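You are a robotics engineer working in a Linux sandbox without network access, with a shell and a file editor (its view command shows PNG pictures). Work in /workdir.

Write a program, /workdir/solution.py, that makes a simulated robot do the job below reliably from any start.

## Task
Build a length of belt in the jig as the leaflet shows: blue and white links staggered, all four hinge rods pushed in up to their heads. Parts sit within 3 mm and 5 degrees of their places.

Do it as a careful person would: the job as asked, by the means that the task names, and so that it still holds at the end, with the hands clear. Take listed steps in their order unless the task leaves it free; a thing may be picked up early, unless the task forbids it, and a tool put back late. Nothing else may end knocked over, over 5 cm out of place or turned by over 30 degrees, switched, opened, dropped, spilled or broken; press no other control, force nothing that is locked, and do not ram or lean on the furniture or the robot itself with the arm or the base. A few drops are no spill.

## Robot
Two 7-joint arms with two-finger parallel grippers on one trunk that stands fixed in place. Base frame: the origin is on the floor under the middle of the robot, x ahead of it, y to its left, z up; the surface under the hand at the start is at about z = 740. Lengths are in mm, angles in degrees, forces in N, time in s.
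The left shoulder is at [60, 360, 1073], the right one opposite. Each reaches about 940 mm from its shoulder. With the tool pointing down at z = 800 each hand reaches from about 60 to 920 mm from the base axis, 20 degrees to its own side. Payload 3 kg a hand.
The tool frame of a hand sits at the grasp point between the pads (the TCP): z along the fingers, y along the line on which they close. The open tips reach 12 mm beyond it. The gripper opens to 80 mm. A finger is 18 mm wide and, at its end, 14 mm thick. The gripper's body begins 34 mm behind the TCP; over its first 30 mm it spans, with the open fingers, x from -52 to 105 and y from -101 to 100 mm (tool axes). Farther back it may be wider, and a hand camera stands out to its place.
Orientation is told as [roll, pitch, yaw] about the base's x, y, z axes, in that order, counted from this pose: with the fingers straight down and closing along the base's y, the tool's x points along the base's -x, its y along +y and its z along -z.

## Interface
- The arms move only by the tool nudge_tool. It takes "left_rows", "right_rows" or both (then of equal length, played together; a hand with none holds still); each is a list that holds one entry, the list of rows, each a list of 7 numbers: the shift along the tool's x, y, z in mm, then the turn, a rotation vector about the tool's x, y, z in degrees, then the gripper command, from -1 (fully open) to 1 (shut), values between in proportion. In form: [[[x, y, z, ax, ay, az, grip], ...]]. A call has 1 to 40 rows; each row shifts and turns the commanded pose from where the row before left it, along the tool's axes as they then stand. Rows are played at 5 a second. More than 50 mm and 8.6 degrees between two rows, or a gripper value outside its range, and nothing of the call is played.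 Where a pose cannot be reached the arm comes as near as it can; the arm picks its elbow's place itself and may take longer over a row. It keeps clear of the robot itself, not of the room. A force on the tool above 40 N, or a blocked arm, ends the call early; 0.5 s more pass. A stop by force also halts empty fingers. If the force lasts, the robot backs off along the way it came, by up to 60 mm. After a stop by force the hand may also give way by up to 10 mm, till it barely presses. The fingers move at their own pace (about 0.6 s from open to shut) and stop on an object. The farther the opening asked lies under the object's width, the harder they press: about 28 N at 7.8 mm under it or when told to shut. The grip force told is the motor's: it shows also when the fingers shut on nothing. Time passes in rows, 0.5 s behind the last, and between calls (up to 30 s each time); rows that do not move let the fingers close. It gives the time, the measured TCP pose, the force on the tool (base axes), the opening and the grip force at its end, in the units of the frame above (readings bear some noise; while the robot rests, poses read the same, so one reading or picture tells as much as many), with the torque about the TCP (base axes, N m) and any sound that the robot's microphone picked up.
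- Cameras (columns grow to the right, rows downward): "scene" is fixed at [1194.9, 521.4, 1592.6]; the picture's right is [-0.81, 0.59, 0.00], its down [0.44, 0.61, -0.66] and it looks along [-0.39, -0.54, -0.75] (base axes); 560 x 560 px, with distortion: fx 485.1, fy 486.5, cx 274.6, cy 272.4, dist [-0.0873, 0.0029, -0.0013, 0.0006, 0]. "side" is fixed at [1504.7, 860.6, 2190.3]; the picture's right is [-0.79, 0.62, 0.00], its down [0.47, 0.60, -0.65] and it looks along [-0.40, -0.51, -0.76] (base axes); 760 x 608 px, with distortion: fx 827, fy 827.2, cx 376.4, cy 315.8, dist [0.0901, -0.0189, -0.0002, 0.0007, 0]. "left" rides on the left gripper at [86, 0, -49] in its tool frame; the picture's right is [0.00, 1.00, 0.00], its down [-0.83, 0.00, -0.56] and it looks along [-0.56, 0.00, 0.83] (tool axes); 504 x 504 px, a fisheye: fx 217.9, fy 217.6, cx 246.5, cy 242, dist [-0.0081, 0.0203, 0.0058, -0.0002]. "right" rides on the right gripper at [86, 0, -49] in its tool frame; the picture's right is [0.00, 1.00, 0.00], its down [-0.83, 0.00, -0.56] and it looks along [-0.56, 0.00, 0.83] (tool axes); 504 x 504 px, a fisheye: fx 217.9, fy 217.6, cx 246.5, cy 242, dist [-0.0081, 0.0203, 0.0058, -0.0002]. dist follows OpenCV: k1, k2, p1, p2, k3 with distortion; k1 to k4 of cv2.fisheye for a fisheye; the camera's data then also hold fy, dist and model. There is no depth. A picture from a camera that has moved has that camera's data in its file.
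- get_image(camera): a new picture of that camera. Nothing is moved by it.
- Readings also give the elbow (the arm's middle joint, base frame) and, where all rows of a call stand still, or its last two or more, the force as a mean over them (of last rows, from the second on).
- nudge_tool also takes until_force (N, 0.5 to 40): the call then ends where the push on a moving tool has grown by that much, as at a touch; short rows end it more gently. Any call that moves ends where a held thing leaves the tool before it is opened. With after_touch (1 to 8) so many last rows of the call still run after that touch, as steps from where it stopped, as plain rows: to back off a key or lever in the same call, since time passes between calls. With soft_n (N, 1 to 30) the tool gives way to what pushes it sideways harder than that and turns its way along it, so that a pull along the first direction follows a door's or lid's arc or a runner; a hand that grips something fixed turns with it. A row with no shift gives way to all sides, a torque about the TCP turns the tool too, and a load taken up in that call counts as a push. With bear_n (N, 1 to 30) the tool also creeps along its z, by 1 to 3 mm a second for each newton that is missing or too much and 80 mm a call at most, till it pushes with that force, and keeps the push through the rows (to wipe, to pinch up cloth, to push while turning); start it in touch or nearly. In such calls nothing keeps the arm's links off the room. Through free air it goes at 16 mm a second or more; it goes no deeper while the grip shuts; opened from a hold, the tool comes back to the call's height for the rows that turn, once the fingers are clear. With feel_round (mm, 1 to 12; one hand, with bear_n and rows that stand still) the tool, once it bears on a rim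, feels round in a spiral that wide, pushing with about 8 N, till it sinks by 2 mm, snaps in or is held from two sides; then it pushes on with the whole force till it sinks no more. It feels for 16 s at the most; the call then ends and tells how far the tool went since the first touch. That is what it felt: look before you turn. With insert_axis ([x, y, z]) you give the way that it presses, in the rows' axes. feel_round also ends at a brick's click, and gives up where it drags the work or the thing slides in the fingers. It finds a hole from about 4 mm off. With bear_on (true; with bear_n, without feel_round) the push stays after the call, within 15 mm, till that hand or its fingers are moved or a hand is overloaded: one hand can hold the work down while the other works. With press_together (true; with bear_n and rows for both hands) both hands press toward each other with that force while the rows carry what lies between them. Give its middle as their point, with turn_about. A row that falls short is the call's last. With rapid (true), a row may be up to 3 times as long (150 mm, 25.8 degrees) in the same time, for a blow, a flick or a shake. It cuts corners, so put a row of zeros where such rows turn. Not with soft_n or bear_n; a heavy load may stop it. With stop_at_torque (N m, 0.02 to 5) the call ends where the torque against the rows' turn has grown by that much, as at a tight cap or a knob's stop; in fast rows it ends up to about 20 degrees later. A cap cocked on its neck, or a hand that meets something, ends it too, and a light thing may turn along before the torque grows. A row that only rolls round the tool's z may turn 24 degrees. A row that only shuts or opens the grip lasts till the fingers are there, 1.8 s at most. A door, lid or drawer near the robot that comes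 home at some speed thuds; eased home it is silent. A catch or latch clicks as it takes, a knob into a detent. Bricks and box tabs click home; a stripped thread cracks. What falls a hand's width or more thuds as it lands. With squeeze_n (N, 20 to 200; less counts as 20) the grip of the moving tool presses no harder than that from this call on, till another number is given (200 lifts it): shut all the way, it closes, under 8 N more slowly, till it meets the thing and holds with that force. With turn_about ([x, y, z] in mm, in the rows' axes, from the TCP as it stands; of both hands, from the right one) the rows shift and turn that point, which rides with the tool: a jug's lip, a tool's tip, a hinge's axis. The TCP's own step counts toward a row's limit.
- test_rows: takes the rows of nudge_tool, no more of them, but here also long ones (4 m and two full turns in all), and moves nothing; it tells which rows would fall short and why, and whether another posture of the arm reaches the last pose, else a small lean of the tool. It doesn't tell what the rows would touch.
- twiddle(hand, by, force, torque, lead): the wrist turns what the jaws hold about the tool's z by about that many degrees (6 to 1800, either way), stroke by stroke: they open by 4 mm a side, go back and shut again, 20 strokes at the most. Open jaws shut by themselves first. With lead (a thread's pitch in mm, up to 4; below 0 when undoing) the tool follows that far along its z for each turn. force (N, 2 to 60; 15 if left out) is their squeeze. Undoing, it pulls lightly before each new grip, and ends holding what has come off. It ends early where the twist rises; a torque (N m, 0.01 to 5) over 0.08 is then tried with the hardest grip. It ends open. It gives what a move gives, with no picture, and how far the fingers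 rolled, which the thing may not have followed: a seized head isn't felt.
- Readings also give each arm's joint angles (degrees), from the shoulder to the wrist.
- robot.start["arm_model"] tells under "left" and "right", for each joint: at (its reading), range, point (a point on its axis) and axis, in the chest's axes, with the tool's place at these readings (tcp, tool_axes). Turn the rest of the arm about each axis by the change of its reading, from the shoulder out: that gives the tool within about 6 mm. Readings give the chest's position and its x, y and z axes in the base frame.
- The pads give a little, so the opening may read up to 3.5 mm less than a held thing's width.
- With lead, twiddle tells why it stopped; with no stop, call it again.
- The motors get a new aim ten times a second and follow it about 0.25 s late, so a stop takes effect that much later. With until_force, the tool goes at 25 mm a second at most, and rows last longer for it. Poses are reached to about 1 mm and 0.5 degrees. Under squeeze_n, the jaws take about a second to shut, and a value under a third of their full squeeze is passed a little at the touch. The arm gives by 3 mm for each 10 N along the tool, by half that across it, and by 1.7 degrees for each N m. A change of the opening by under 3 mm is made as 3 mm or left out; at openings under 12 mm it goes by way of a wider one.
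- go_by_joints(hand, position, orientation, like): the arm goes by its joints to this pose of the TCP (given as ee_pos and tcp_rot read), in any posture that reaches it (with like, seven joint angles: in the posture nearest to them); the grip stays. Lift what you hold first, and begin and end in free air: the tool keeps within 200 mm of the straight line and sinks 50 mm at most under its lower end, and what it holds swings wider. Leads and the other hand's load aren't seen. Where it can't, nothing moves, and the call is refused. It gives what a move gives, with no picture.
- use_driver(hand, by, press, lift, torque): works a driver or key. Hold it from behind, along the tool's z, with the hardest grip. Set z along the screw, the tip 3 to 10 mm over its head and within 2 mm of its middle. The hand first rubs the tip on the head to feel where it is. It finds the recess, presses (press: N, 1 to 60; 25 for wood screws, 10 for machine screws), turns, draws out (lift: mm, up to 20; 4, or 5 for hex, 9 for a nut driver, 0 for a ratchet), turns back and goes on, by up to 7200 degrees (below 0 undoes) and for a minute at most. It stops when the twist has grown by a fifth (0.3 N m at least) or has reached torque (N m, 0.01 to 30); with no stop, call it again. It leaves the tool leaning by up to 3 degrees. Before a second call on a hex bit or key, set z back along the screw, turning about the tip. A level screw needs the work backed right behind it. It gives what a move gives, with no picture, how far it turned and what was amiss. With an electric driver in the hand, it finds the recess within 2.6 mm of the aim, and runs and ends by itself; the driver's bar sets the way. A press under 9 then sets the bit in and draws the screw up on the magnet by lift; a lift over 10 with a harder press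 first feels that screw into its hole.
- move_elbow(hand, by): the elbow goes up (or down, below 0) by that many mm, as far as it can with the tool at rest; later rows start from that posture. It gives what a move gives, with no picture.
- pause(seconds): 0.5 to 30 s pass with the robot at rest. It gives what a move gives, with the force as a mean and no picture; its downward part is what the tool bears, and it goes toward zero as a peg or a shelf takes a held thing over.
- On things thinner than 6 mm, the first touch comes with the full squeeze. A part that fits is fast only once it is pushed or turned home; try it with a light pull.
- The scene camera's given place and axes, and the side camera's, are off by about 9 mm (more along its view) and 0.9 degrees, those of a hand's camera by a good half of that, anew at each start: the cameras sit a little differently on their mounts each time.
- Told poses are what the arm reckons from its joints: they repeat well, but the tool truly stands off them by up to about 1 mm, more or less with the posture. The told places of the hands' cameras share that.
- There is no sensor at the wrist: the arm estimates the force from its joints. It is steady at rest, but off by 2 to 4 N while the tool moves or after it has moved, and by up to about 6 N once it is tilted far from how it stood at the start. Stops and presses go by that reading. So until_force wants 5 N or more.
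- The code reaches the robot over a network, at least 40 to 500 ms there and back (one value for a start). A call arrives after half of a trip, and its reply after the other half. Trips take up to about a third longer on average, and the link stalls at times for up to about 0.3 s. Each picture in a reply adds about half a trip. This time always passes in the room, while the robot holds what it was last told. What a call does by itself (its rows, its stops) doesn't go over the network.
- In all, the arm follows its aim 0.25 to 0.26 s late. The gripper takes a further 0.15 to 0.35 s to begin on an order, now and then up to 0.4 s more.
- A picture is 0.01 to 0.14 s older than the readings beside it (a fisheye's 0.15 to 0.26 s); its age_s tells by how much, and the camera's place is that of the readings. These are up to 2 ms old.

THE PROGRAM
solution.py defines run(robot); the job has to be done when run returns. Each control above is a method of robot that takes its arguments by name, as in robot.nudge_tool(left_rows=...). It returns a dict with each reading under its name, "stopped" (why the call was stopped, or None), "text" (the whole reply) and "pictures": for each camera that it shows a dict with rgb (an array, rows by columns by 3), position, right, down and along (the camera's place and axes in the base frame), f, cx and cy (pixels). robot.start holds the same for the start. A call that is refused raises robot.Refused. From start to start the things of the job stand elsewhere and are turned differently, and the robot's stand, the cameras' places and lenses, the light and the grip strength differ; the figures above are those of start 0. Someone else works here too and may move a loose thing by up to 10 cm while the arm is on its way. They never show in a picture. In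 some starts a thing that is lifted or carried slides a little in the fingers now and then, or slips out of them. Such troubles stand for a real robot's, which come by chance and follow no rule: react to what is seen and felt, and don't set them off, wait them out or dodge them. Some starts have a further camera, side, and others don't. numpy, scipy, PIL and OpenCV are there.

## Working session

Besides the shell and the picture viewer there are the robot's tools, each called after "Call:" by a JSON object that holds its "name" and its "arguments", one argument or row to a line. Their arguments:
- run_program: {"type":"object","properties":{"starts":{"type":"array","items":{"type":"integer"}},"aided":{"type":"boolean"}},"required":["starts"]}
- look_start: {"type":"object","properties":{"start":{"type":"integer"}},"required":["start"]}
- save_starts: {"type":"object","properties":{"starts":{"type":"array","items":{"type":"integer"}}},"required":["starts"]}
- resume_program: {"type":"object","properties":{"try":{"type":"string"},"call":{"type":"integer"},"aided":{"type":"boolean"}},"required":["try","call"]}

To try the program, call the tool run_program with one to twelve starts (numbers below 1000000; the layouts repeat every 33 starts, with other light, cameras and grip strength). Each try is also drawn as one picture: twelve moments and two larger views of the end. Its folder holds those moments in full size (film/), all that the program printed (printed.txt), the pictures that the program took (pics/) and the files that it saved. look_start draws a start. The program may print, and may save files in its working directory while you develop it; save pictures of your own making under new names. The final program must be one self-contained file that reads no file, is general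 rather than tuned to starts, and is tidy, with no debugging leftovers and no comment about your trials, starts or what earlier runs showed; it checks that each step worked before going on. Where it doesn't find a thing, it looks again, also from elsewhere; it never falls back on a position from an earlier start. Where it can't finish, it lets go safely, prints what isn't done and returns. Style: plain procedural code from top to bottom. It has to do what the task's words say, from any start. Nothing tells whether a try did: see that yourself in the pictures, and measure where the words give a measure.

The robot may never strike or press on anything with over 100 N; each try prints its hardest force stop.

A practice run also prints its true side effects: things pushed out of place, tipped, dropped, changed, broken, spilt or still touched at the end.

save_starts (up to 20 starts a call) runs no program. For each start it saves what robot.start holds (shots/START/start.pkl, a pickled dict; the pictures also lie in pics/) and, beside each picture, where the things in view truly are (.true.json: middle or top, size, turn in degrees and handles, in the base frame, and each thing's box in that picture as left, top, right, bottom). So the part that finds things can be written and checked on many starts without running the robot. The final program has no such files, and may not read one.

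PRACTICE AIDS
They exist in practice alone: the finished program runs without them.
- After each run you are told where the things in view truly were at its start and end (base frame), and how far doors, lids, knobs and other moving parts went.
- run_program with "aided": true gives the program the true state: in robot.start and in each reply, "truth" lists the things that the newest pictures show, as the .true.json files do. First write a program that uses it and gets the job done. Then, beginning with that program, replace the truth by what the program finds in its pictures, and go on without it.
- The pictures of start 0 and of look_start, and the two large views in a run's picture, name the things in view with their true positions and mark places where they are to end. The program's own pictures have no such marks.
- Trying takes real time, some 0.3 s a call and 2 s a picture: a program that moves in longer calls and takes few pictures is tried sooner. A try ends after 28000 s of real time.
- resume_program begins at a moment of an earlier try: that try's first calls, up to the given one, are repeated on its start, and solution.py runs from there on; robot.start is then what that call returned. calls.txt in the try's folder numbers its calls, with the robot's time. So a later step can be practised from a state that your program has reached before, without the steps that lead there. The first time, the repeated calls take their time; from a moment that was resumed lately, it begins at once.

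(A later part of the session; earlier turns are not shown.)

View /workdir/v/s.png

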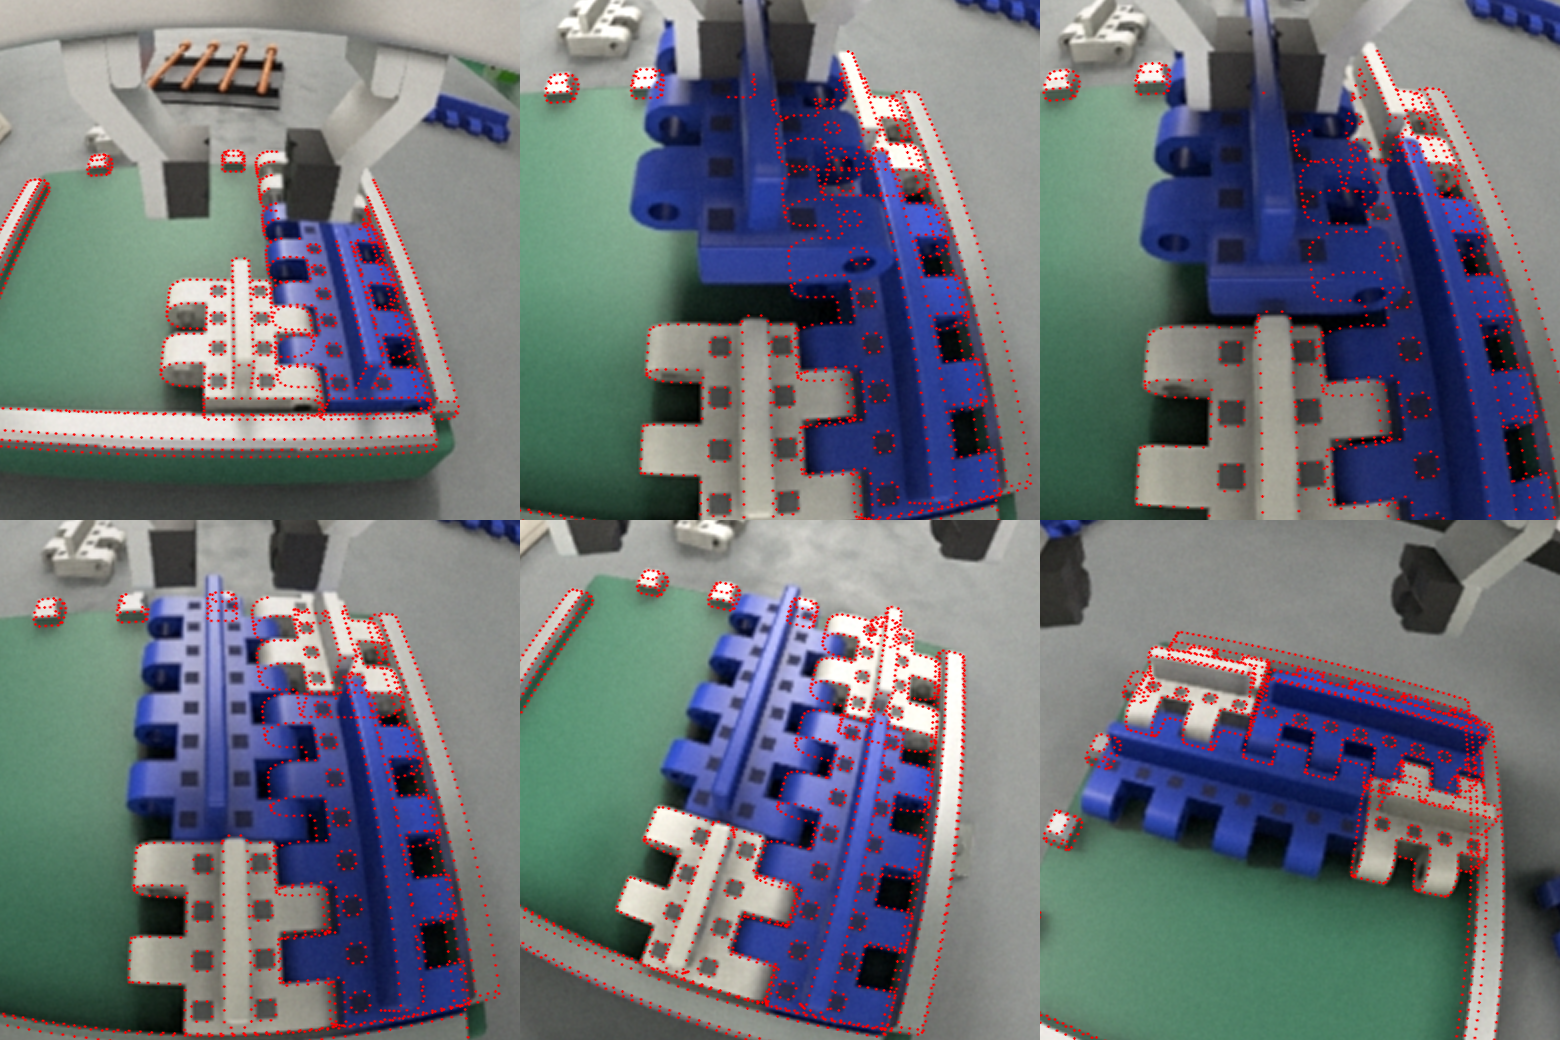

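```bash
cd /workdir/dev; wc -l p*.py; cat p1_vision.py
```

```text
   446 p1_vision.py
   350 p2_arm.py
   131 p2_new.py
   273 p2_old.py
   290 p3_old.py
   306 p3_robot.py
   274 p4_old.py
   389 p4_task.py
    51 p9_debug.py
  2510 total
"""Builds a length of modular belt in its jig: eight links, row by row, then four hinge rods.

Everything is located by fitting edge models of the parts to the pictures of the hand cameras.
Poses are 4 x 4 matrices in the base frame (mm, degrees).  The jig's frame has its origin in the
middle of its floor, x towards the side where the rods go in and y from the first row to the last.
"""
import itertools
from types import SimpleNamespace

import cv2
import numpy as np
from numpy.linalg import inv, norm
from scipy.optimize import least_squares
from scipy.spatial import ConvexHull
from scipy.spatial.transform import Rotation

HANDS = ("left", "right")
TABLE = 740.0                       # height of the bench top
JIG_HEIGHT = 30.0                   # the jig's floor above the bench
PITCH = 38.0                        # from one row of the belt to the next
CELLS = {"blue": 4, "white": 2}     # knuckles on each side of a link
ROD_TIP = 156.0                     # from the middle of a rod's head to its tip
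ROD_HOME = 82.6                     # x of the middle of a head that lies against the belt
ROD_REST = 19.0                     # a rod's axis above the bench, on the rest

# The leaflet's steps: colour, x and y of each link, then y of each hinge.
LINK_PLACES = [("blue", -25, -57), ("white", 50, -57), ("white", -50, -19), ("blue", 25, -19),
               ("blue", -25, 19), ("white", 50, 19), ("white", -50, 57), ("blue", 25, 57)]
HINGES = [-38, 0, 38, 76]


# ---------------------------------------------------------------- poses

def frame(shift=(0, 0, 0), turn=(0, 0, 0)):
    """The pose given by a shift and a rotation vector."""
    pose = np.eye(4)
    pose[:3, :3] = Rotation.from_rotvec(np.array(turn, float), degrees=True).as_matrix()
    pose[:3, 3] = shift
    return pose


def flat(x, y, z, yaw=0.0):
    return frame((x, y, z), (0, 0, yaw))


def place(pose, points):
    return np.asarray(points, float) @ pose[:3, :3].T + pose[:3, 3]


def turn_of(pose):
    return Rotation.from_matrix(pose[:3, :3]).as_rotvec(degrees=True)


def yaw_of(pose):
    """The heading of a pose's x axis, taken from its y axis."""
    return np.degrees(np.arctan2(-pose[0, 1], pose[1, 1]))


def tilt_of(pose):
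    return np.degrees(np.arccos(np.clip(pose[2, 2], -1, 1)))


def wrap(angle, period=360.0):
    return (angle + period / 2) % period - period / 2


def unit(vectors):
    return vectors / (norm(vectors, axis=-1, keepdims=True) + 1e-9)


# ---------------------------------------------------------------- shapes of the things

def box(x0, x1, y0, y1, z0, z1):
    return np.array(list(itertools.product((x0, x1), (y0, y1), (z0, z1))), float)


def planes_of(solids):
    """The bounding planes of convex solids, repeated so that each solid has equally many."""
    planes = []
    for corners in solids:
        faces = ConvexHull(corners).equations
        planes.append(faces[np.unique(np.round(faces, 3) + 0.0, axis=0, return_index=True)[1]])
    most = max(map(len, planes))
    return np.array([faces[np.arange(most) % len(faces)] for faces in planes])


def heights(planes, points):
    """How far each point lies outside each plane of each solid."""
    return np.tensordot(points, planes[..., :3], (-1, -1)) + planes[..., 3]


def make_shape(solids, lines=(), plain=(), step=2.5):
    """Samples the edges of convex solids and of lines drawn on them.

    A line is (from, to, the face's normal, shade); shade -1 means that it is darker on its left.
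    The plain solids only hide what is behind them.
    """
    planes = planes_of(list(solids) + list(plain))
    edges = []
    for corners in solids:
        hull = ConvexHull(corners)
        for face, others in enumerate(hull.neighbors):
            for k, other in enumerate(others):
                n1, n2 = hull.equations[[face, other], :3]
                if other > face and n1 @ n2 < 0.9999:
                    edges.append((*corners[np.delete(hull.simplices[face], k)], n1, n2, 0))
    edges += [(np.array(a, float), np.array(b, float), n, n, shade) for a, b, n, shade in lines]
    samples = []
    for a, b, n1, n2, shade in edges:
        count = max(1, round(norm(b - a) / step))
        samples += [[*(a + t * (b - a)), *unit(b - a), *n1, *n2, shade] for t in (np.arange(count) + 0.5) / count]
    samples = np.array(samples)
    points, n1, n2 = samples[:, :3], samples[:, 6:9], samples[:, 9:12]
    bend = (n1 * n2).sum(1, keepdims=True)
    drawn = bend[:, 0] > 0.9999
    seam = np.zeros(len(points), bool)
    for a, b in ((n1, n2), (n2, n1)):
        seam |= (heights(planes, points + 0.3 * (a - unit(b - bend * a))).max(2) < -0.01).any(1)
    keep = drawn | ~seam
    return {"planes": planes, "points": points[keep], "along": samples[keep, 3:6], "n1": n1[keep], "n2": n2[keep],
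            "shade": samples[keep, 12], "sharp": (drawn | (bend[:, 0] < 0.9))[keep]}


def link_shape(cells):
    """A link: x along its rib, the origin in the middle of its underside."""
    half = 12.5 * cells - 0.45
    solids = [box(-half, half, -11.33, 11.33, 0, 14), box(2.9 - half, half - 2.9, -2.75, 2.75, 14, 27.4)]
    arc = np.radians(np.linspace(-90, 90, 10))
    knuckle = [(11.33, 0), (11.33, 14), *zip(19 + 6.9 * np.cos(arc), 7 + 7 * np.sin(arc))]
    squares = []
    for side in (-1, 1):
        for end in half - 25 * np.arange(cells):
            solids.append(np.array([(side * x, side * y, z) for x in (end - 11.6, end) for y, z in knuckle]))
        for x in 12.5 * (np.arange(2 * cells) - cells + 0.5):
            corners = [(x + 2.5 * i, 7.4 * side + 2.4 * j, 14) for i, j in ((-1, -1), (1, -1), (1, 1), (-1, 1))]
            squares += [(corners[k - 1], corners[k], (0, 0, 1), -1) for k in range(4)]
    return make_shape(solids, squares)


def jig_shape():
    def rail(x0, x1, y0, y1):
        return np.vstack([box(x0, x1, y0, y1, 0, 5.6), box(x0 + 2, x1 - 2, y0 + 2, y1 - 2, 6, 9)])

    x, y, up = 75.6, 83.6, (0, 0, 1)
    rails = [rail(-x - 12, -x, -y, y), rail(-x, x, -y - 12, -y), rail(-x, x - 12, y, y + 12)]
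    posts = [rail(x, x + 10, row - 6, row + 6) for row in PITCH * (np.arange(4) - 1.5)]
    return make_shape(rails + posts, plain=[box(-x - 10, x + 10, -y - 10, y + 10, -JIG_HEIGHT, -1)], step=3)


def rod_shape():
    """A rod: the origin in the middle of its head, the tip towards -x."""
    def turned(*rings):
        angles = np.arange(28) * np.pi / 14 + 0.01
        return np.array([(x, radius * np.cos(a), radius * np.sin(a)) for x, radius in rings for a in angles])

    return make_shape([turned((-7.7, 6.05), (7.7, 6.05)), turned((-7, 3.03), (-150, 3.03), (-155.6, 0.9))], step=4)


def leaflet_shape():
    """The leaflet's stand: the origin in the middle of its front foot, the face rising towards +y."""
    normal = (0, -0.891, 0.454)
    corners = [(-210, 0, 1), (210, 0, 1), (210, 135, 265), (-210, 135, 265)]
    outline = [(corners[k - 1], corners[k], normal, 0) for k in range(4)]
    stand = np.array(corners + [(-210, 193, 0), (210, 193, 0)], float)
    return make_shape([], outline, [stand - (0, -1, 1)], step=6)


SHAPES = {"blue": link_shape(4), "white": link_shape(2), "jig": jig_shape(), "rod": rod_shape(),
          "leaflet": leaflet_shape()}


def gripper_planes(opening):
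    """What the gripper hides from its own camera, in the tool's frame."""
    gap = opening / 2
    solids = [box(-30, 14, -102, 102, -100, -31.5)]
    for side in (-1, 1):
        solids.append(box(-10.5, 10.5, side * (gap - 1.5), side * (gap + 15.5), -10.5, 13))
        solids.append(np.vstack([box(-11, 11, side * (gap + 6), side * (gap + 16), -9, -7),
                                 box(-13, 13, side * (gap + 10), side * (gap + 30), -36, -22)]))
    return planes_of(solids)


# ---------------------------------------------------------------- pictures

def pixels(view, points):
    """Where points, given in the camera's frame, show in a fisheye picture."""
    radius = np.hypot(points[..., 0], points[..., 1]) + 1e-9
    angle = np.arctan2(radius, points[..., 2])
    scale = angle * np.polyval([*view["dist"][3::-1], 1], angle * angle) / radius
    return np.stack([view["f"] * scale * points[..., 0] + view["cx"],
                     view["fy"] * scale * points[..., 1] + view["cy"]], -1)


def in_picture(view, spots):
    rows, columns = view["image"].shape[:2]
    return ((np.hypot(spots[..., 0] - view["cx"], spots[..., 1] - view["cy"]) < 0.48 * columns)
            & (spots.min(-1) > 4) & (spots.max(-1) < rows - 5))


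def sample(image, spots, how=cv2.INTER_LINEAR):
    spots = spots.astype(np.float32)
    return cv2.remap(image, spots[..., 0], spots[..., 1], how)


def layer(view, kind):
    """The picture in which a thing's edges are sought: for a rod, one that shows only what is orange."""
    if kind != "rod":
        return view["image"]
    if "orange" not in view:
        red, green, _ = view["image"].transpose(2, 0, 1)
        balance = np.median((red / (green + 1))[green > 50])
        view["orange"] = np.dstack([np.maximum(red - balance * green, 0)] * 3).astype(np.float32)
    return view["orange"]


def hidden(planes, points, eye, grow=0.0):
    """Which of the points the solids hide from the eye."""
    start = heights(planes, points) - grow
    slope = heights(planes, eye) - grow - start
    cross = -start / np.where(abs(slope) < 1e-9, 1e-9, slope)
    enter = np.maximum(np.where(slope < 0, cross, 0).max(-1), 0)
    leave = np.minimum(np.where(slope >= 0, cross, 1).min(-1), 1)
    return (leave > enter).any(-1)


def in_sight(view, points, others=()):
    """Which points are in the picture, and hidden neither by the gripper nor by the other things."""
    seen = in_picture(view, pixels(view, place(inv(view["eye"]), points)))
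    screens = [(view["gripper"], view["tool"])] + [(SHAPES[kind]["planes"], pose) for kind, pose in others]
    for planes, pose in screens:
        back = inv(pose)
        seen[seen] = ~hidden(planes, place(back, points[seen]), place(back, view["eye"][:3, 3]), 0.3)
    return seen


def visible_edges(view, kind, pose, others=()):
    shape = SHAPES[kind]
    eye = place(inv(pose), view["eye"][:3, 3])
    sight = unit(eye - shape["points"])
    a, b = (sight * shape["n1"]).sum(1), (sight * shape["n2"]).sum(1)
    index = np.flatnonzero(np.where(shape["sharp"], np.maximum(a, b) > 0.05, a * b < 0))
    index = index[~hidden(shape["planes"], shape["points"][index], eye, -0.15)]
    return index[in_sight(view, place(pose, shape["points"][index]), others)]


def edges_in_picture(view, kind, pose, index):
    """Edge samples: their places in the camera's frame, pixels, normals and foreshortening."""
    relative = inv(view["eye"]) @ pose
    points = place(relative, SHAPES[kind]["points"][index])
    spots = pixels(view, points)
    tangents = pixels(view, points + 0.1 * SHAPES[kind]["along"][index] @ relative[:3, :3].T) - spots
    stretch = norm(tangents, axis=1) * norm(points, axis=1) / (0.1 * view["f"])
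    return points, spots, unit(tangents)[:, ::-1] * (1, -1), stretch


def match_edges(view, kind, pose, index, reach):
    """Looks up to reach pixels across each edge sample for the edge in the picture.

    Gives the offsets, their weights, and their gradients for a small move of the thing in its own frame.
    """
    points, spots, normals, stretch = edges_in_picture(view, kind, pose, index)
    steps = np.arange(-reach - 1, reach + 1.01, 0.5)
    across = spots[:, None] + steps[:, None] * normals[:, None]
    tangents = (normals[:, ::-1] * (1, -1))[:, None]
    profile = sum(sample(layer(view, kind), across + k * tangents, cv2.INTER_CUBIC) for k in (-1, 0, 1)) / 3
    change = profile[:, 2:] - profile[:, :-2]
    strength = norm(change, axis=2) * (SHAPES[kind]["shade"][index, None] * change.sum(2) >= 0)
    inner, steps = strength[:, 1:-1], steps[2:-2]
    peaks = (inner >= strength[:, :-2]) & (inner > strength[:, 2:])
    merit = peaks * np.minimum(inner, 40 + 0.2 * inner) * np.exp(-0.5 * (steps / (0.6 * reach)) ** 2)
    best, each = merit.argmax(1), np.arange(len(index))
    a, b, c = (strength[each, best + k] for k in range(3))
    offsets = steps[best] + 0.5 * np.clip(0.5 * (a - c) / np.minimum(a - 2 * b + c, -1e-6), -1, 1)
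    weights = np.clip((b - 4) / 14, 0, 1) * (merit.max(1) > 0) * np.minimum(2 * stretch, 1)
    pull = np.stack([((pixels(view, points + 0.01 * axis) - spots) * normals).sum(1) / 0.01 for axis in np.eye(3)], 1)
    own = pull @ (inv(view["eye"]) @ pose)[:3, :3]
    return offsets, weights, np.hstack([own, np.radians(np.cross(SHAPES[kind]["points"][index], own))])


LEVEL = (5, 5, 0.01, 0.01, 0.01, 5)     # how freely a thing that stands level may move in a fit
LOOSE = (5, 5, 5, 5, 5, 5)
ROLLING = (5, 5, 0.3, 0.01, 0.1, 5)
TUMBLING = (5, 5, 5, 0.01, 5, 5)


def fit(views, kind, pose, freedom=LEVEL, others=(), reaches=(4, 4, 3, 3, 2, 2, 2)):
    """Moves a thing's model onto its edges in the pictures; gives the pose and the share of edges that match."""
    moved, stiffness = np.zeros(6), 0.3 / np.array(freedom, float) ** 2
    for turn, reach in enumerate(reaches):
        if turn % 3 == 0:
            shown = [(view, visible_edges(view, kind, pose, others)) for view in views]
        if sum(len(index) for _, index in shown) < 25:
            return pose, 0.0
        matches = [match_edges(view, kind, pose, index, reach) for view, index in shown if len(index)]
        offsets, weights, slope = map(np.concatenate, zip(*matches))
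        for repeat in range(2):
            weighted = slope.T * (weights / (1 + (offsets / (0.25 * reach)) ** 2)) ** 2
            step = np.linalg.solve(weighted @ slope + np.diag(stiffness), weighted @ offsets - stiffness * moved)
            offsets, moved, pose = offsets - slope @ step, moved + step, pose @ frame(step[:3], step[3:])
    return pose, float(np.mean((abs(offsets) < 0.6) * np.minimum(2 * weights, 1)))


def edge_field(view, kind, blur):
    """For each pixel, the direction of the edges about it, as a vector at twice their angle."""
    if (kind, blur) not in view["fields"]:
        smooth = cv2.GaussianBlur(layer(view, kind), (0, 0), 0.7)
        gx, gy = (cv2.Sobel(smooth, cv2.CV_32F, k, 1 - k, scale=1 / 8) for k in (1, 0))
        xx, xy, yy = (gx * gx).sum(2), (gx * gy).sum(2), (gy * gy).sum(2)
        field = np.dstack([xx - yy, 2 * xy]) / (xx + yy + 60)[..., None]
        view["fields"][kind, blur] = cv2.GaussianBlur(field, (0, 0), blur)
    return view["fields"][kind, blur]


def search(views, kind, poses, radius, step, blur=1.0, others=()):
    """Tries the poses, each shifted over a level grid; gives the best shift of each, best first."""
    ticks = step * np.arange(-round(radius / step), round(radius / step) + 1)
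    shifts = np.array([(x, y, 0) for x in ticks for y in ticks])
    found = []
    for pose in poses:
        total, count = np.zeros(len(shifts)), 10
        for view in views:
            index = visible_edges(view, kind, pose, others)
            index = index[::1 + len(index) // 250]
            if len(index):
                points, _, normals, _ = edges_in_picture(view, kind, pose, index)
                doubled = np.stack([normals[:, 0] ** 2 - normals[:, 1] ** 2, 2 * normals.prod(1)], 1)
                spots = pixels(view, (points + (shifts @ view["eye"][:3, :3])[:, None]).astype(np.float32))
                total += (sample(edge_field(view, kind, blur), spots) * doubled).sum((1, 2))
                count += len(index)
        found.append((total.max() / count, frame(shifts[total.argmax()]) @ pose))
    return sorted(found, key=lambda entry: -entry[0])


# ---------------------------------------------------------------- the bench from above

MAP_STEP = 2.0
MAP = np.stack(np.meshgrid(np.arange(200, 1060, MAP_STEP), np.arange(-720, 720, MAP_STEP), indexing="ij"), -1)


def from_above(view, height, others=()):
    """The picture laid out on a level plane, its colours balanced on the bench; and where it shows that plane."""
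    points = np.dstack([MAP, np.full(MAP.shape[:2], height)])
    seen = in_sight(view, points[::4, ::4], others) & (norm(points[::4, ::4] - view["eye"][:3, 3], axis=2) < 700)
    seen = cv2.resize(seen.astype(np.uint8), MAP.shape[1::-1], interpolation=cv2.INTER_NEAREST) > 0
    colours = sample(view["image"], pixels(view, place(inv(view["eye"]), points))) + 4
    grey = colours[seen & (colours.min(2) > 0.65 * colours.max(2))]
    if len(grey):
        colours = colours / np.median(grey, axis=0)
    return colours.astype(np.float32), seen


def patches(mask, least, most):
    """The map's points of each connected patch whose area lies between least and most."""
    count, labels, stats, _ = cv2.connectedComponentsWithStats(mask.astype(np.uint8))
    return [MAP[labels == k] for k in range(1, count) if least <= stats[k, cv2.CC_STAT_AREA] * MAP_STEP ** 2 <= most]


def find_jig(views):
    """The green plate with rails on three sides and posts on the fourth."""
    found = []
    for view in views:
        colours, seen = from_above(view, TABLE + JIG_HEIGHT)
        green = seen & (colours[..., 1] > 1.15 * colours[..., 0]) & (colours[..., 1] > 1.05 * colours[..., 2])
        green = cv2.morphologyEx(green.astype(np.uint8), cv2.MORPH_OPEN, np.ones((9, 9), np.uint8))
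        for points in patches(green, 12000, 45000):
            (x, y), sides, angle = cv2.minAreaRect(points.astype(np.float32))
            if max(sides) < 260:
                poses = [flat(x, y, TABLE + JIG_HEIGHT, angle + quarter + a)
                         for quarter in (0, 90, 180, 270) for a in (-4, -2, 0, 2, 4)]
                for _, pose in search([view], "jig", poses, 24, 2)[:6]:
                    found.append(fit([view], "jig", pose, (5, 5, 3, 0.3, 0.3, 5)))
    return max(found, key=lambda entry: entry[1], default=(None, 0.0))


def find_leaflet(views, jig):
    """The leaflet stands behind the jig and faces it."""
    poses = [flat(*place(jig, (0, 250, 0))[:2], TABLE, yaw_of(jig) + a) for a in range(-30, 31, 2)]
    _, pose = search(views, "leaflet", poses, 168, 6, 2.5)[0]
    score, pose = search(views, "leaflet", [pose @ flat(0, 0, 0, a) for a in np.arange(-3, 3.1, 0.5)], 12, 2)[0]
    return pose, score


def tinted(colours, seen, kind):
    """Where the map has the colour of this kind of part."""
    red, green, blue = colours.transpose(2, 0, 1)
    if kind == "blue":
        return seen & (blue > 1.4 * red) & (blue > 1.25 * green)
    if kind == "rod":
        return seen & (red > 1.5 * blue) & (red > 1.2 * green)
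    grey = np.where(seen, colours.min(2), 1)
    ground = cv2.medianBlur(np.clip(80 * grey, 0, 255).astype(np.uint8), 51) / 80
    busy = cv2.morphologyEx(grey, cv2.MORPH_GRADIENT, np.ones((7, 7), np.uint8))
    bluish = cv2.dilate(tinted(colours, seen, "blue").astype(np.uint8), np.ones((7, 7), np.uint8)) > 0
    return seen & (grey > 1.06 * ground) & (busy > 0.25 * ground) & ~bluish


def best_fit(views, kind, poses, radius, others, freedom=LEVEL, tries=3):
    """Searches about the poses, then fits the most promising ones; gives the best pose and its quality."""
    distance = min(norm(view["eye"][:3, 3] - poses[0][:3, 3]) for view in views)
    step = max(distance / 150, radius / 14)
    found = search(views, kind, poses, radius, step, 1.0 if step * 150 < 1.3 * distance else 2.0, others)
    return max((fit(views, kind, pose, freedom, others) for _, pose in found[:tries]), key=lambda entry: entry[1])


def find_links(view, kind, height, others):
    """The links that stand upright at this height, each with the quality of its fit."""
    density = cv2.GaussianBlur(tinted(*from_above(view, height + 13, others), kind).astype(np.float32), (0, 0),
                               4 + 1.5 * CELLS[kind])
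    peaks = (density > 0.12) & (density == cv2.dilate(density, np.ones((21, 21), np.uint8)))
    peaks &= norm(MAP - view["eye"][:2, 3], axis=2) < 420
    found = [best_fit([view], kind, [flat(*spot, height, yaw) for yaw in range(0, 180, 9)], 20, others)
             for spot in MAP[peaks][np.argsort(-density[peaks])[:10]]]
    return [(pose, quality) for pose, quality in found
            if quality > 0.5 and in_sight(view, place(pose, SHAPES[kind]["points"][::9]), others).mean() > 0.75]


def lying_rod(head, direction, height):
    """A rod that lies level on the rest, or else with its head and its tip on the bench."""
    pose = flat(*head, TABLE + height, np.degrees(np.arctan2(direction[1], direction[0])))
    return pose if height == ROD_REST else pose @ frame(turn=(0, -1.1, 0))


def orange_across(view, point, direction):
    """How much orange the picture shows on a strip across a rod: twice as much at its head as at its tip."""
    strip = [[(x, y, 0) for y in range(-14, 15)] for x in range(-4, 5)]
    spots = pixels(view, place(inv(view["eye"]) @ lying_rod(point, direction, ROD_REST), strip))
    return sample(layer(view, "rod"), spots).sum()


def find_rods(view, others):
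    """The rods on the rest or on the bench, each with the quality of its fit."""
    found, eye = [], view["eye"][:3, 3]
    for points in patches(tinted(*from_above(view, TABLE + ROD_REST, others), "rod"), 500, 3500):
        middle = points.mean(0)
        direction = np.linalg.svd(points - middle, full_matrices=False)[2][0]
        if 125 < np.ptp(points @ direction) < 190:
            ends = [(middle + (((points - middle) @ way).max() - 13) * way, way) for way in (direction, -direction)]
            end, direction = max(ends, key=lambda entry: orange_across(view, *entry))
            fits = []
            for height, likelihood in ((ROD_REST, 1), (6, 0.85)):
                head = eye[:2] + (end - eye[:2]) * (eye[2] - TABLE - height) / (eye[2] - TABLE - ROD_REST)
                pose, quality = best_fit([view], "rod", [lying_rod(head, direction, height)], 12, others, ROLLING)
                fits.append((pose, likelihood * quality))
            found.append(max(fits, key=lambda entry: entry[1]))
    return [(pose, quality) for pose, quality in found
            if quality > 0.45 and in_sight(view, place(pose, [(12, 0, 0), (-ROD_TIP - 4, 0, 0)]), others).all()]
```

```bash
cd /workdir/dev; cat p2_arm.py
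```

```text
# ---------------------------------------------------------------- reach and clearance

SIDE = {"left": 1, "right": -1}
ARMS = {}                           # each arm's joints, as the robot tells them at the start
MISSED = []                         # poses of the tool at which a grip has failed
SWINGS = (0, 25, -25, 50)           # readings of the third joint to choose from; it turns the elbow outwards
DOWN = np.diag([-1.0, 1, -1, 1])
HALF_TURN = flat(0, 0, 0, 180)
MARGIN = 5.0                        # kept between the hand and what it passes; the arm keeps twice as much
HAND_POINTS = np.vstack([[(x, y, z) for x, z in ((-17, -36), (17, -36), (-31, -88), (31, -88))
                          for y in np.linspace(-102, 102, 11)],
                         [(x, y, z) for x, z in ((73, -63), (91, -46), (109, -65)) for y in (-14, 14)],
                         box(-20, 20, -100, 100, -140, -60), box(-52, -28, -20, 20, -83, -43)])
# Balls that fill the arm: a joint, how far from it along its axis and along the next joint's, and the radius.
ARM_BALLS = np.array([(2, -200, 0, 60), (2, -140, 0, 60), (2, -80, 0, 60), (3, -55, 0, 58), (3, 0, 0, 58),
                      (3, 55, 0, 58), (4, -350, 0, 56), (4, -290, 0, 56), (4, -230, 0, 56), (4, -180, 45, 50),
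                      (4, -130, 80, 36), (4, -70, 88, 36), (4, 0, 72, 55), (4, 0, 0, 55)])
BOUNDS = {"blue": box(-50, 50, -26, 26, 0, 28), "white": box(-25, 25, -26, 26, 0, 28),
          "rod": box(-ROD_TIP, 8, -6, 6, -6, 6), "rest": box(-150, -8, -20, 20, -ROD_REST, 1),
          "jig": box(-87, 87, -96, 96, -JIG_HEIGHT, 9),
          "leaflet": np.array([(x, y, z) for x in (-213, 213) for y, z in ((-3, 0), (135, 269), (197, 0))], float)}
UNDERSIDES = {kind: np.array([(x, y, BOUNDS[kind][0, 2]) for x in np.linspace(*BOUNDS[kind][[0, -1], 0], 7)
                              for y in BOUNDS[kind][[0, -1], 1]]) for kind in ("blue", "white", "rod")}
BOX_NORMALS = np.array([(1, 0, 0), (-1, 0, 0), (0, 1, 0), (0, -1, 0), (0, 0, 1)], float)
LEAFLET_NORMALS = np.vstack([BOX_NORMALS[:2], unit(np.array(
    [(x, y, z) for x in (-1, 0, 1) for y, z in ((-0.89, 0.45), (-0.5, 0.87), (0, 1), (0.6, 0.8), (0.97, 0.22), (-1, 0), (1, 0))]))])


def tool_at(x, y, z, yaw, pitch=0.0, roll=0.0):
    """A pose of the tool; a pitch above zero raises the camera, and the roll is about the level x axis."""
    return flat(x, y, z, yaw) @ frame(turn=(roll, 0, 0)) @ frame(turn=(0, pitch, 0)) @ DOWN


def raised(pose, height):
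    return frame((0, 0, height)) @ pose


def shoulder_of(hand):
    return np.array([60.0, 360.0 * SIDE[hand], 1073.0])


def read_arm(reading, hand):
    told, chest = reading["arm_model"][hand], frame(reading["chest position"])
    tool = frame(told["tcp"])
    for pose, axes in ((chest, reading["chest axes"]), (tool, told["tool_axes"])):
        pose[:3, :3] = Rotation.from_matrix(np.transpose(axes)).as_matrix()
    return SimpleNamespace(at=np.array(told["at"]), limits=np.transpose(told["range"]), tool=chest @ tool,
                           points=place(chest, told["point"]), axes=unit(np.array(told["axis"]) @ chest[:3, :3].T))


def chain(hand, angles):
    """For each set of joint angles: the tool's pose, a point on each joint's axis, and those axes."""
    arm = ARMS[hand]
    turns = Rotation.from_rotvec(((angles - arm.at)[..., None] * arm.axes).reshape(-1, 3), degrees=True)
    moves = np.tile(np.eye(4), (len(angles), 7, 1, 1))
    moves[..., :3, :3] = turns.as_matrix().reshape(-1, 7, 3, 3)
    moves[..., :3, 3] = arm.points - np.einsum("nkij,kj->nki", moves[..., :3, :3], arm.points)
    for k in range(1, 7):
        moves[:, k] = moves[:, k - 1] @ moves[:, k]
    points, axes = (np.einsum("nkij,kj->nki", moves[..., :3, :3], vectors) for vectors in (arm.points, arm.axes))
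    return moves[:, 6] @ arm.tool, points + moves[..., :3, 3], axes


def heading_of(hand, points):
    """In which direction the points lie from the shoulder."""
    ahead = points - shoulder_of(hand)
    return np.degrees(np.arctan2(ahead[..., 1], ahead[..., 0]))


def joints_for(hand, tools, swing):
    """The joint angles that take the tool to each pose, and by how much they miss it."""
    heading = heading_of(hand, tools[:, :3, 3] - 150 * tools[:, :3, 2])
    angles, misses = np.tile((0.0, 45, 0, 90, 0, 50, 0), (len(tools), 1)), np.zeros(len(tools))
    angles[:, 0], angles[:, 2] = -SIDE[hand] * heading - 0.6 * swing, swing
    angles[:, 6] = SIDE[hand] * (np.degrees(np.arctan2(-tools[:, 0, 1], tools[:, 1, 1])) - heading)
    free, going = [0, 1, 3, 4, 5, 6], np.arange(len(tools))
    for repeat in range(12):
        now, points, axes = chain(hand, angles[going])
        turns = Rotation.from_matrix(tools[going, :3, :3] @ now[:, :3, :3].transpose(0, 2, 1)).as_rotvec()
        errors = np.hstack([tools[going, :3, 3] - now[:, :3, 3], 300 * turns])
        slopes = np.dstack([np.cross(axes, now[:, None, :3, 3] - points), 300 * axes])[:, free]
        steps = np.linalg.solve(slopes @ slopes.transpose(0, 2, 1) + 60 * np.eye(6), slopes @ errors[..., None])[..., 0]
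        angles[going[:, None], free] += np.degrees(steps) / np.maximum(abs(steps).max(1, keepdims=True) / 0.5, 1)
        angles[:, 6] = wrap(angles[:, 6] + 45) - 45
        angles, misses[going] = np.clip(angles, *ARMS[hand].limits), norm(errors, axis=1)
        going = going[misses[going] > 0.5]
        if not len(going):
            break
    return angles, misses


def strain(hand, angles, misses):
    """How awkward each posture is: 0 is easy, infinite is out of reach."""
    slack = np.minimum(angles - ARMS[hand].limits[0], ARMS[hand].limits[1] - angles).min(1)
    cost = (np.maximum(62 - angles[:, 3], 0) ** 2 / 15 + np.maximum(24 - slack, 0) + 0.4 * abs(angles[:, 2])
            + np.maximum(22 - angles[:, 5], 0) ** 2 / 9 + np.maximum(abs(angles[:, 4]) - 70, 0))
    return np.where((misses > 1) | (slack < 4) | (angles[:, 3] < 30), np.inf, cost)


def solids_of(things):
    """The things' outer bounds, as planes in the base frame that face upwards or sideways."""
    solids = []
    for kind, pose in things:
        corners = place(pose, BOUNDS[kind])
        normals = (LEAFLET_NORMALS if kind == "leaflet" else BOX_NORMALS) @ flat(0, 0, 0, yaw_of(pose))[:3, :3].T
        solids.append(np.c_[normals, -(normals @ corners.T).max(1)])
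    return solids


def widened(solids, by):
    """The solids with a wider berth round the leaflet, which is the second of them."""
    return [planes - (0, 0, 0, by * (k == 1)) for k, planes in enumerate(solids)]


def room_at(solids, points):
    """How far each point lies outside the nearest solid."""
    return np.min([heights(planes, np.array(points)).max(-1) for planes in solids], 0)


def lift_needed(hand, angles, solids, carried=(), spare=MARGIN):
    """How far each posture must rise for the arm, the hand and the carried points to clear the bench and the solids."""
    tools, joints, axes = chain(hand, angles)
    own = np.vstack([box(0, 0, 0, 0, -250, -150)[:2], HAND_POINTS, *carried])
    joint, along, across, radius = ARM_BALLS.T
    axes[:, ::2] *= -SIDE[hand]     # the left arm's rolling joints count the other way round
    points = np.hstack([joints[:, joint] + along[:, None] * axes[:, joint] + across[:, None] * axes[:, joint + 1],
                        own @ tools[:, :3, :3].transpose(0, 2, 1) + tools[:, None, :3, 3]])
    room = MARGIN + np.concatenate([radius + spare, (50, 50), np.zeros(len(own) - 2)])
    lifts = TABLE + room - points[..., 2]
    for planes in solids:
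        over = ((room[:, None] - heights(planes, points)) / np.maximum(planes[:, 2], 1e-6)).min(-1)
        lifts = np.maximum(lifts, np.minimum(over, 400))
    return lifts.max(1)


def effort(hand, tools, solids, swings=SWINGS):
    """The strain of working at each pose and of standing above it; infinite where there is no room."""
    tools = np.array(tools)
    best = np.full(len(tools), np.inf)
    near = norm(tools[:, :3, 3] - 207 * tools[:, :3, 2] - shoulder_of(hand), axis=1) < 808
    for swing in swings:
        todo = np.flatnonzero(near & (best > 0.4 * abs(swing)))
        if len(todo):
            angles, misses = joints_for(hand, tools[todo], swing)
            cost = np.maximum(strain(hand, angles, misses), strain(hand, *joints_for(hand, raised(tools[todo], 45), swing)))
            better = cost < best[todo]
            todo, angles, cost = todo[better], angles[better], cost[better]
        if len(todo):
            lifts = lift_needed(hand, angles, solids)
            cost += np.clip(lift_needed(hand, angles, widened(solids[:2], 10), spare=25), 0, 30)
            best[todo] = np.minimum(best[todo], cost + np.where(lifts > 2.5, np.inf, 2 * np.maximum(lifts + 3, 0)))
    for tool in MISSED:
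        best += 40 * np.exp(-((((tools - tool) * (4, 4, 4, 0.1)) ** 2).sum((1, 2))))
    return best


def station(hand, tool, angles):
    """A tool's pose as its place, its yaw wound the way the wrist is, its lean, and the elbow's swing."""
    wound = heading_of(hand, tool[:3, 3]) + SIDE[hand] * angles[6]
    yaw = wound + wrap(yaw_of(tool) - wound)
    return np.array([*tool[:3, 3], yaw, *turn_of(flat(0, 0, 0, -yaw) @ tool @ DOWN), angles[2]])


def poses_between(stations):
    """Poses in small steps from station to station, and the swing at each."""
    line = [stations[:1]]
    for a, b in zip(stations, stations[1:]):
        count = max(norm(b[:3] - a[:3]) / 24, (abs(b[3] - a[3]) + norm(b[4:] - a[4:])) / 8, 1)
        line.append(np.linspace(a, b, 1 + int(np.ceil(count)))[1:])
    line = np.vstack(line)
    yaws, leans = (Rotation.from_rotvec(turns, degrees=True) for turns in (line[:, 3:4] * (0, 0, 1), line[:, 4:7]))
    poses = np.tile(np.eye(4), (len(line), 1, 1))
    poses[:, :3, :3], poses[:, :3, 3] = (yaws * leans).as_matrix(), line[:, :3]
    return poses @ DOWN, line[:, 7]


def route(hand, a, b, solids, carried):
    """The poses and joint angles of a way that rises just enough over what is low and goes round what is tall."""
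    spots = [(x, SIDE[hand] * y, min(a[2], b[2])) for x in range(400, 801, 80) for y in range(-100, 501, 100)]
    ways = [[a, b]] + [[a, np.r_[spot, a[3:]], np.r_[spot, b[3:]], b] for spot in [a[:3], b[:3]] + spots]
    ways += [[a, np.r_[spot, (a[3:] + b[3:]) / 2], b] for spot in spots]
    best = (np.inf, None, None)
    for stations in sorted(ways, key=lambda way: norm(np.diff(way, axis=0)[:, :3], axis=1).sum()):
        poses, swings = poses_between(np.array(stations))
        if 4 * len(poses) >= best[0]:
            continue
        steps = np.maximum(abs(np.arange(len(poses)) - np.arange(len(poses))[:, None]) - 1, 0)
        for repeat in range(5):
            angles, misses = joints_for(hand, poses, swings)
            lifts = lift_needed(hand, angles, solids, carried)
            if lifts.max() < 1 or repeat == 4:
                break
            poses[:, 2, 3] += np.maximum((lifts - 14 * steps).max(1), 0)
        extra = max(poses[:, 2, 3].max() - max(a[2], b[2], TABLE + 110), 0)
        faults = (misses > 3).sum() + 5 * (lifts > 3).sum() + 5 * (abs(np.diff(angles, axis=0)).max(1) > 30).sum()
        best = min(best, (4 * len(poses) + 2 * extra + 100 * faults, poses, angles), key=lambda entry: entry[0])
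        if not extra and not faults:
            break
    return best[1:]


# ---------------------------------------------------------------- ways to hold things
# A grip is the tool's pose in the frame of the thing that it holds.

ROLLS = (0, 6, -6, 12, -12, 18, -18, 24, -24, 30, -30)      # the hand may roll about a rod to clear the leaflet
THREADING = (20, 55, 95, 130, 170)                          # how far a rod sticks out on its way in


def rib_grip(pitch, offset=0.0, skew=0.0, roll=0.0):
    """The fingertips astride a link's rib, just above its body."""
    angle = np.radians(pitch)
    return tool_at(offset, 0, 15.8 + 12 * np.cos(angle) + 9 * abs(np.sin(angle)) + 0.3 * abs(roll), skew, pitch, roll)


def head_grip(lean, roll, height):
    """The fingers on a rod's head, leaning towards its tip; the camera looks along the rod from behind."""
    return frame(turn=(roll, 0, 0)) @ tool_at(1, 0, height, 180, -lean)


def head_push(lean, roll, yaw):
    """The edge of the shut fingertips against the back of a rod's head."""
    side = 1 if yaw == 0 else -1
    return frame(turn=(roll, 0, 0)) @ tool_at(8, 0, -2.5, yaw, side * lean) @ frame((-9 * side, 0, -12))


def cheapest(plans):
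    return min(plans, key=lambda plan: plan.cost, default=SimpleNamespace(cost=np.inf))


def plan_transfers(links, goal, solids):
    """For each link, the easiest way to take it to the goal in one grip."""
    starts, ends = np.array([[link, link @ HALF_TURN] for link in links]), np.array([goal, goal @ HALF_TURN])
    plans = [[] for _ in links]
    for hand, pitch in itertools.product(HANDS, (0, -9, 9, -17, 17, -24, 24)):
        grip = rib_grip(pitch)
        laying = effort(hand, ends @ grip, solids) + abs(pitch)
        if laying.min() < np.inf:
            taking = effort(hand, starts.reshape(-1, 4, 4) @ grip, solids).reshape(-1, 2)
            for k, costs in enumerate(taking):
                plans[k].append(SimpleNamespace(
                    cost=costs.min() + laying.min() + norm(links[k][:3, 3] - shoulder_of(hand)) / 50, hand=hand,
                    start=starts[k, costs.argmin()], grip=grip, hold=grip, end=ends[laying.argmin()], opening=24))
    return [cheapest(options) for options in plans]


def outline_of(kind):
    return np.array([(x, y, 5) for x in 12.5 * np.arange(-CELLS[kind], CELLS[kind] + 1, 2) for y in (-25, 0, 25)])


def fingers_of(opening):
    """Points on the outside of the two fingers, in the tool's frame."""
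    return np.array([(x, side * (opening / 2 + y), z) for x in (-9, 9) for side in (-1, 1)
                     for y, z in ((0, 12), (14, 12), (14, -8), (21, -15), (28, -23))])


def awkward_grips(kind, link, solids):
    """Grips for a link that lies far off or hemmed in, the easiest first.

    The fingers may come askew to the rib: they turn the link as they shut.
    """
    far = 12.5 * CELLS[kind] - 13
    skews = (0, 20, -20, 38, -38, 55, -55) + ((70, -70) if kind == "white" else ())
    pitches = (0, -15, -25, -32, 15, 22, 27, 30, 33, 37, 42, 46)
    choices = list(itertools.product(pitches, (0, far, -far), skews, (0, 10, -10)))
    choices += itertools.product((0, 8, -8, 15, -15), (0, far, -far), skews[:3], (5, -5, 15, -15, 20, -20))
    openings = [min(15 + 18 * abs(np.tan(np.radians(skew))) + abs(skew) / 6, 59) for _, _, skew, _ in choices]
    grips, plans = np.array([rib_grip(*choice) for choice in choices]), []
    fingers = np.array([place(grip, fingers_of(opening)) for grip, opening in zip(grips, openings)])
    for hand, start in itertools.product(HANDS, (link, link @ HALF_TURN)):
        room = room_at(solids, place(start, fingers)).min(1)
        costs = effort(hand, start @ grips, solids) + abs(np.array(choices)) @ (1, 0.4, 0.6, 5)
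        costs += np.where(room < 0, np.inf, 8 * np.maximum(4 - room, 0))
        for k in np.argsort(costs)[:30]:
            pitch, offset, skew, _ = choices[k]
            turned = place(start @ flat(offset, 0, 0, skew) @ flat(-offset, 0, 0), outline_of(kind))
            squeeze = max(1 - room_at(solids, turned).min(), 0) if skew else 0
            plans.append(SimpleNamespace(cost=costs[k] + 10 * squeeze, hand=hand, start=start, grip=grips[k],
                                         hold=rib_grip(pitch, offset), opening=openings[k] + np.clip(room[k] - 3, 0, 7)))
    return sorted((plan for plan in plans if plan.cost < np.inf), key=lambda plan: plan.cost)


def free_spots(kind, link, goal, jig, solids):
    """Poses on the bench where a link may be set down, each with the cost of going on from there to the goal."""
    spots = place(jig, [(x, y, -JIG_HEIGHT) for x in range(-420, 421, 28) for y in range(-196, 197, 28)])
    spots = spots[np.min([norm(spots - shoulder_of(hand), axis=1) for hand in HANDS], 0) < 850]
    ends = np.array([flat(*spot, yaw) for spot in spots for yaw in range(0, 180, 45)])
    room = room_at(solids, outline_of(kind) @ ends[:, :3, :3].transpose(0, 2, 1) + ends[:, None, :3, 3]).min(1)
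    costs = norm(ends[:, :3, 3] - link[:3, 3], axis=1) / 12 + np.maximum(30 - room, 0)
    free = np.flatnonzero(room > 14)
    free = free[np.argsort(costs[free])[:750:3]]
    costs = costs[free] + [min(plan.cost, 200) for plan in plan_transfers(ends[free], goal, solids)]
    return np.concatenate([ends[free], ends[free] @ HALF_TURN]), np.tile(costs, 2)


def best_spot(hand, tool, hold, spots, solids):
    """Of the free spots, the best for a hand that stands at this pose with this hold, and its cost."""
    ends, costs = spots
    turns = np.array([joints_for(hand, tools, 0)[0][:, 6] for tools in (ends @ hold, np.array([tool] * len(ends)))])
    costs = costs + effort(hand, ends @ hold, solids) + abs(turns[0] - turns[1]) / 8
    return ends[costs.argmin()], costs.min()


def plan_fetch(kind, link, goal, jig, solids):
    """A way to set a link down on a free spot from which it can be taken to the goal."""
    plans = awkward_grips(kind, link, solids)[:12]
    spots = plans and free_spots(kind, link, goal, jig, solids)
    for plan in plans:
        plan.end, onward = best_spot(plan.hand, plan.start @ plan.grip, plan.hold, spots, solids)
        plan.cost += onward
    return cheapest(plans)


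def on_rest(rod):
    return abs(rod[2, 3] - TABLE - ROD_REST) < 3


def effort_along(hand, hinge, gaps, grips, solids):
    """For each grip, the effort of taking a rod's head along the hinge line with one swing of the elbow."""
    tools = np.concatenate([hinge @ flat(gap, 0, 0) @ grips for gap in gaps])
    return np.min([effort(hand, tools, solids, [swing]).reshape(len(gaps), -1).max(0) for swing in SWINGS], 0)


def plan_rod(rods, hinge, solids):
    """The easiest way to take one of the rods by its head and to bring it in along the hinge line."""
    plans, rolls = [], np.array(ROLLS)
    for hand, lean in itertools.product(HANDS, (14, 20, 8, 26, 2, -6)):
        grips = np.array([head_grip(lean, roll, 4) for roll in rolls])
        threading = effort_along(hand, hinge, THREADING, grips, solids) + abs(rolls) + abs(lean - 14)
        for rod in rods if threading.min() < np.inf else []:
            height, tilting = (4, 1) if on_rest(rod.pose) else (8.5, 5)
            grips = np.array([head_grip(lean, roll, height) for roll in rolls[:5]])
            taking = effort(hand, rod.pose @ grips, solids) + tilting * abs(rolls[:5])
            plans.append(SimpleNamespace(
                cost=taking.min() + threading.min() + 5 * rod.misses + norm(rod.pose[:3, 3] - shoulder_of(hand)) / 50,
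                hand=hand, part=rod, start=rod.pose, grip=grips[taking.argmin()], hold=grips[taking.argmin()],
                end=hinge @ frame(turn=(rolls[threading.argmin()] - rolls[taking.argmin()], 0, 0)), opening=21))
    return cheapest(plans)


def plan_push(hinge, gap, solids, used):
    """The easiest way to push a rod home, with the hand that was used last if that will do."""
    choices = list(itertools.product((5, 14, 22, 30), ROLLS, (180, 0)))
    grips, plans = np.array([head_push(*choice) for choice in choices]), []
    for hand in HANDS:
        costs = effort_along(hand, hinge, (-3, gap + 12), grips, solids)
        costs += abs(np.array(choices)) @ (0.5, 1, -0.1) + 30 * (hand != used)
        plans.append(SimpleNamespace(cost=costs.min(), hand=hand, grip=grips[costs.argmin()]))
    return cheapest(plans)
```

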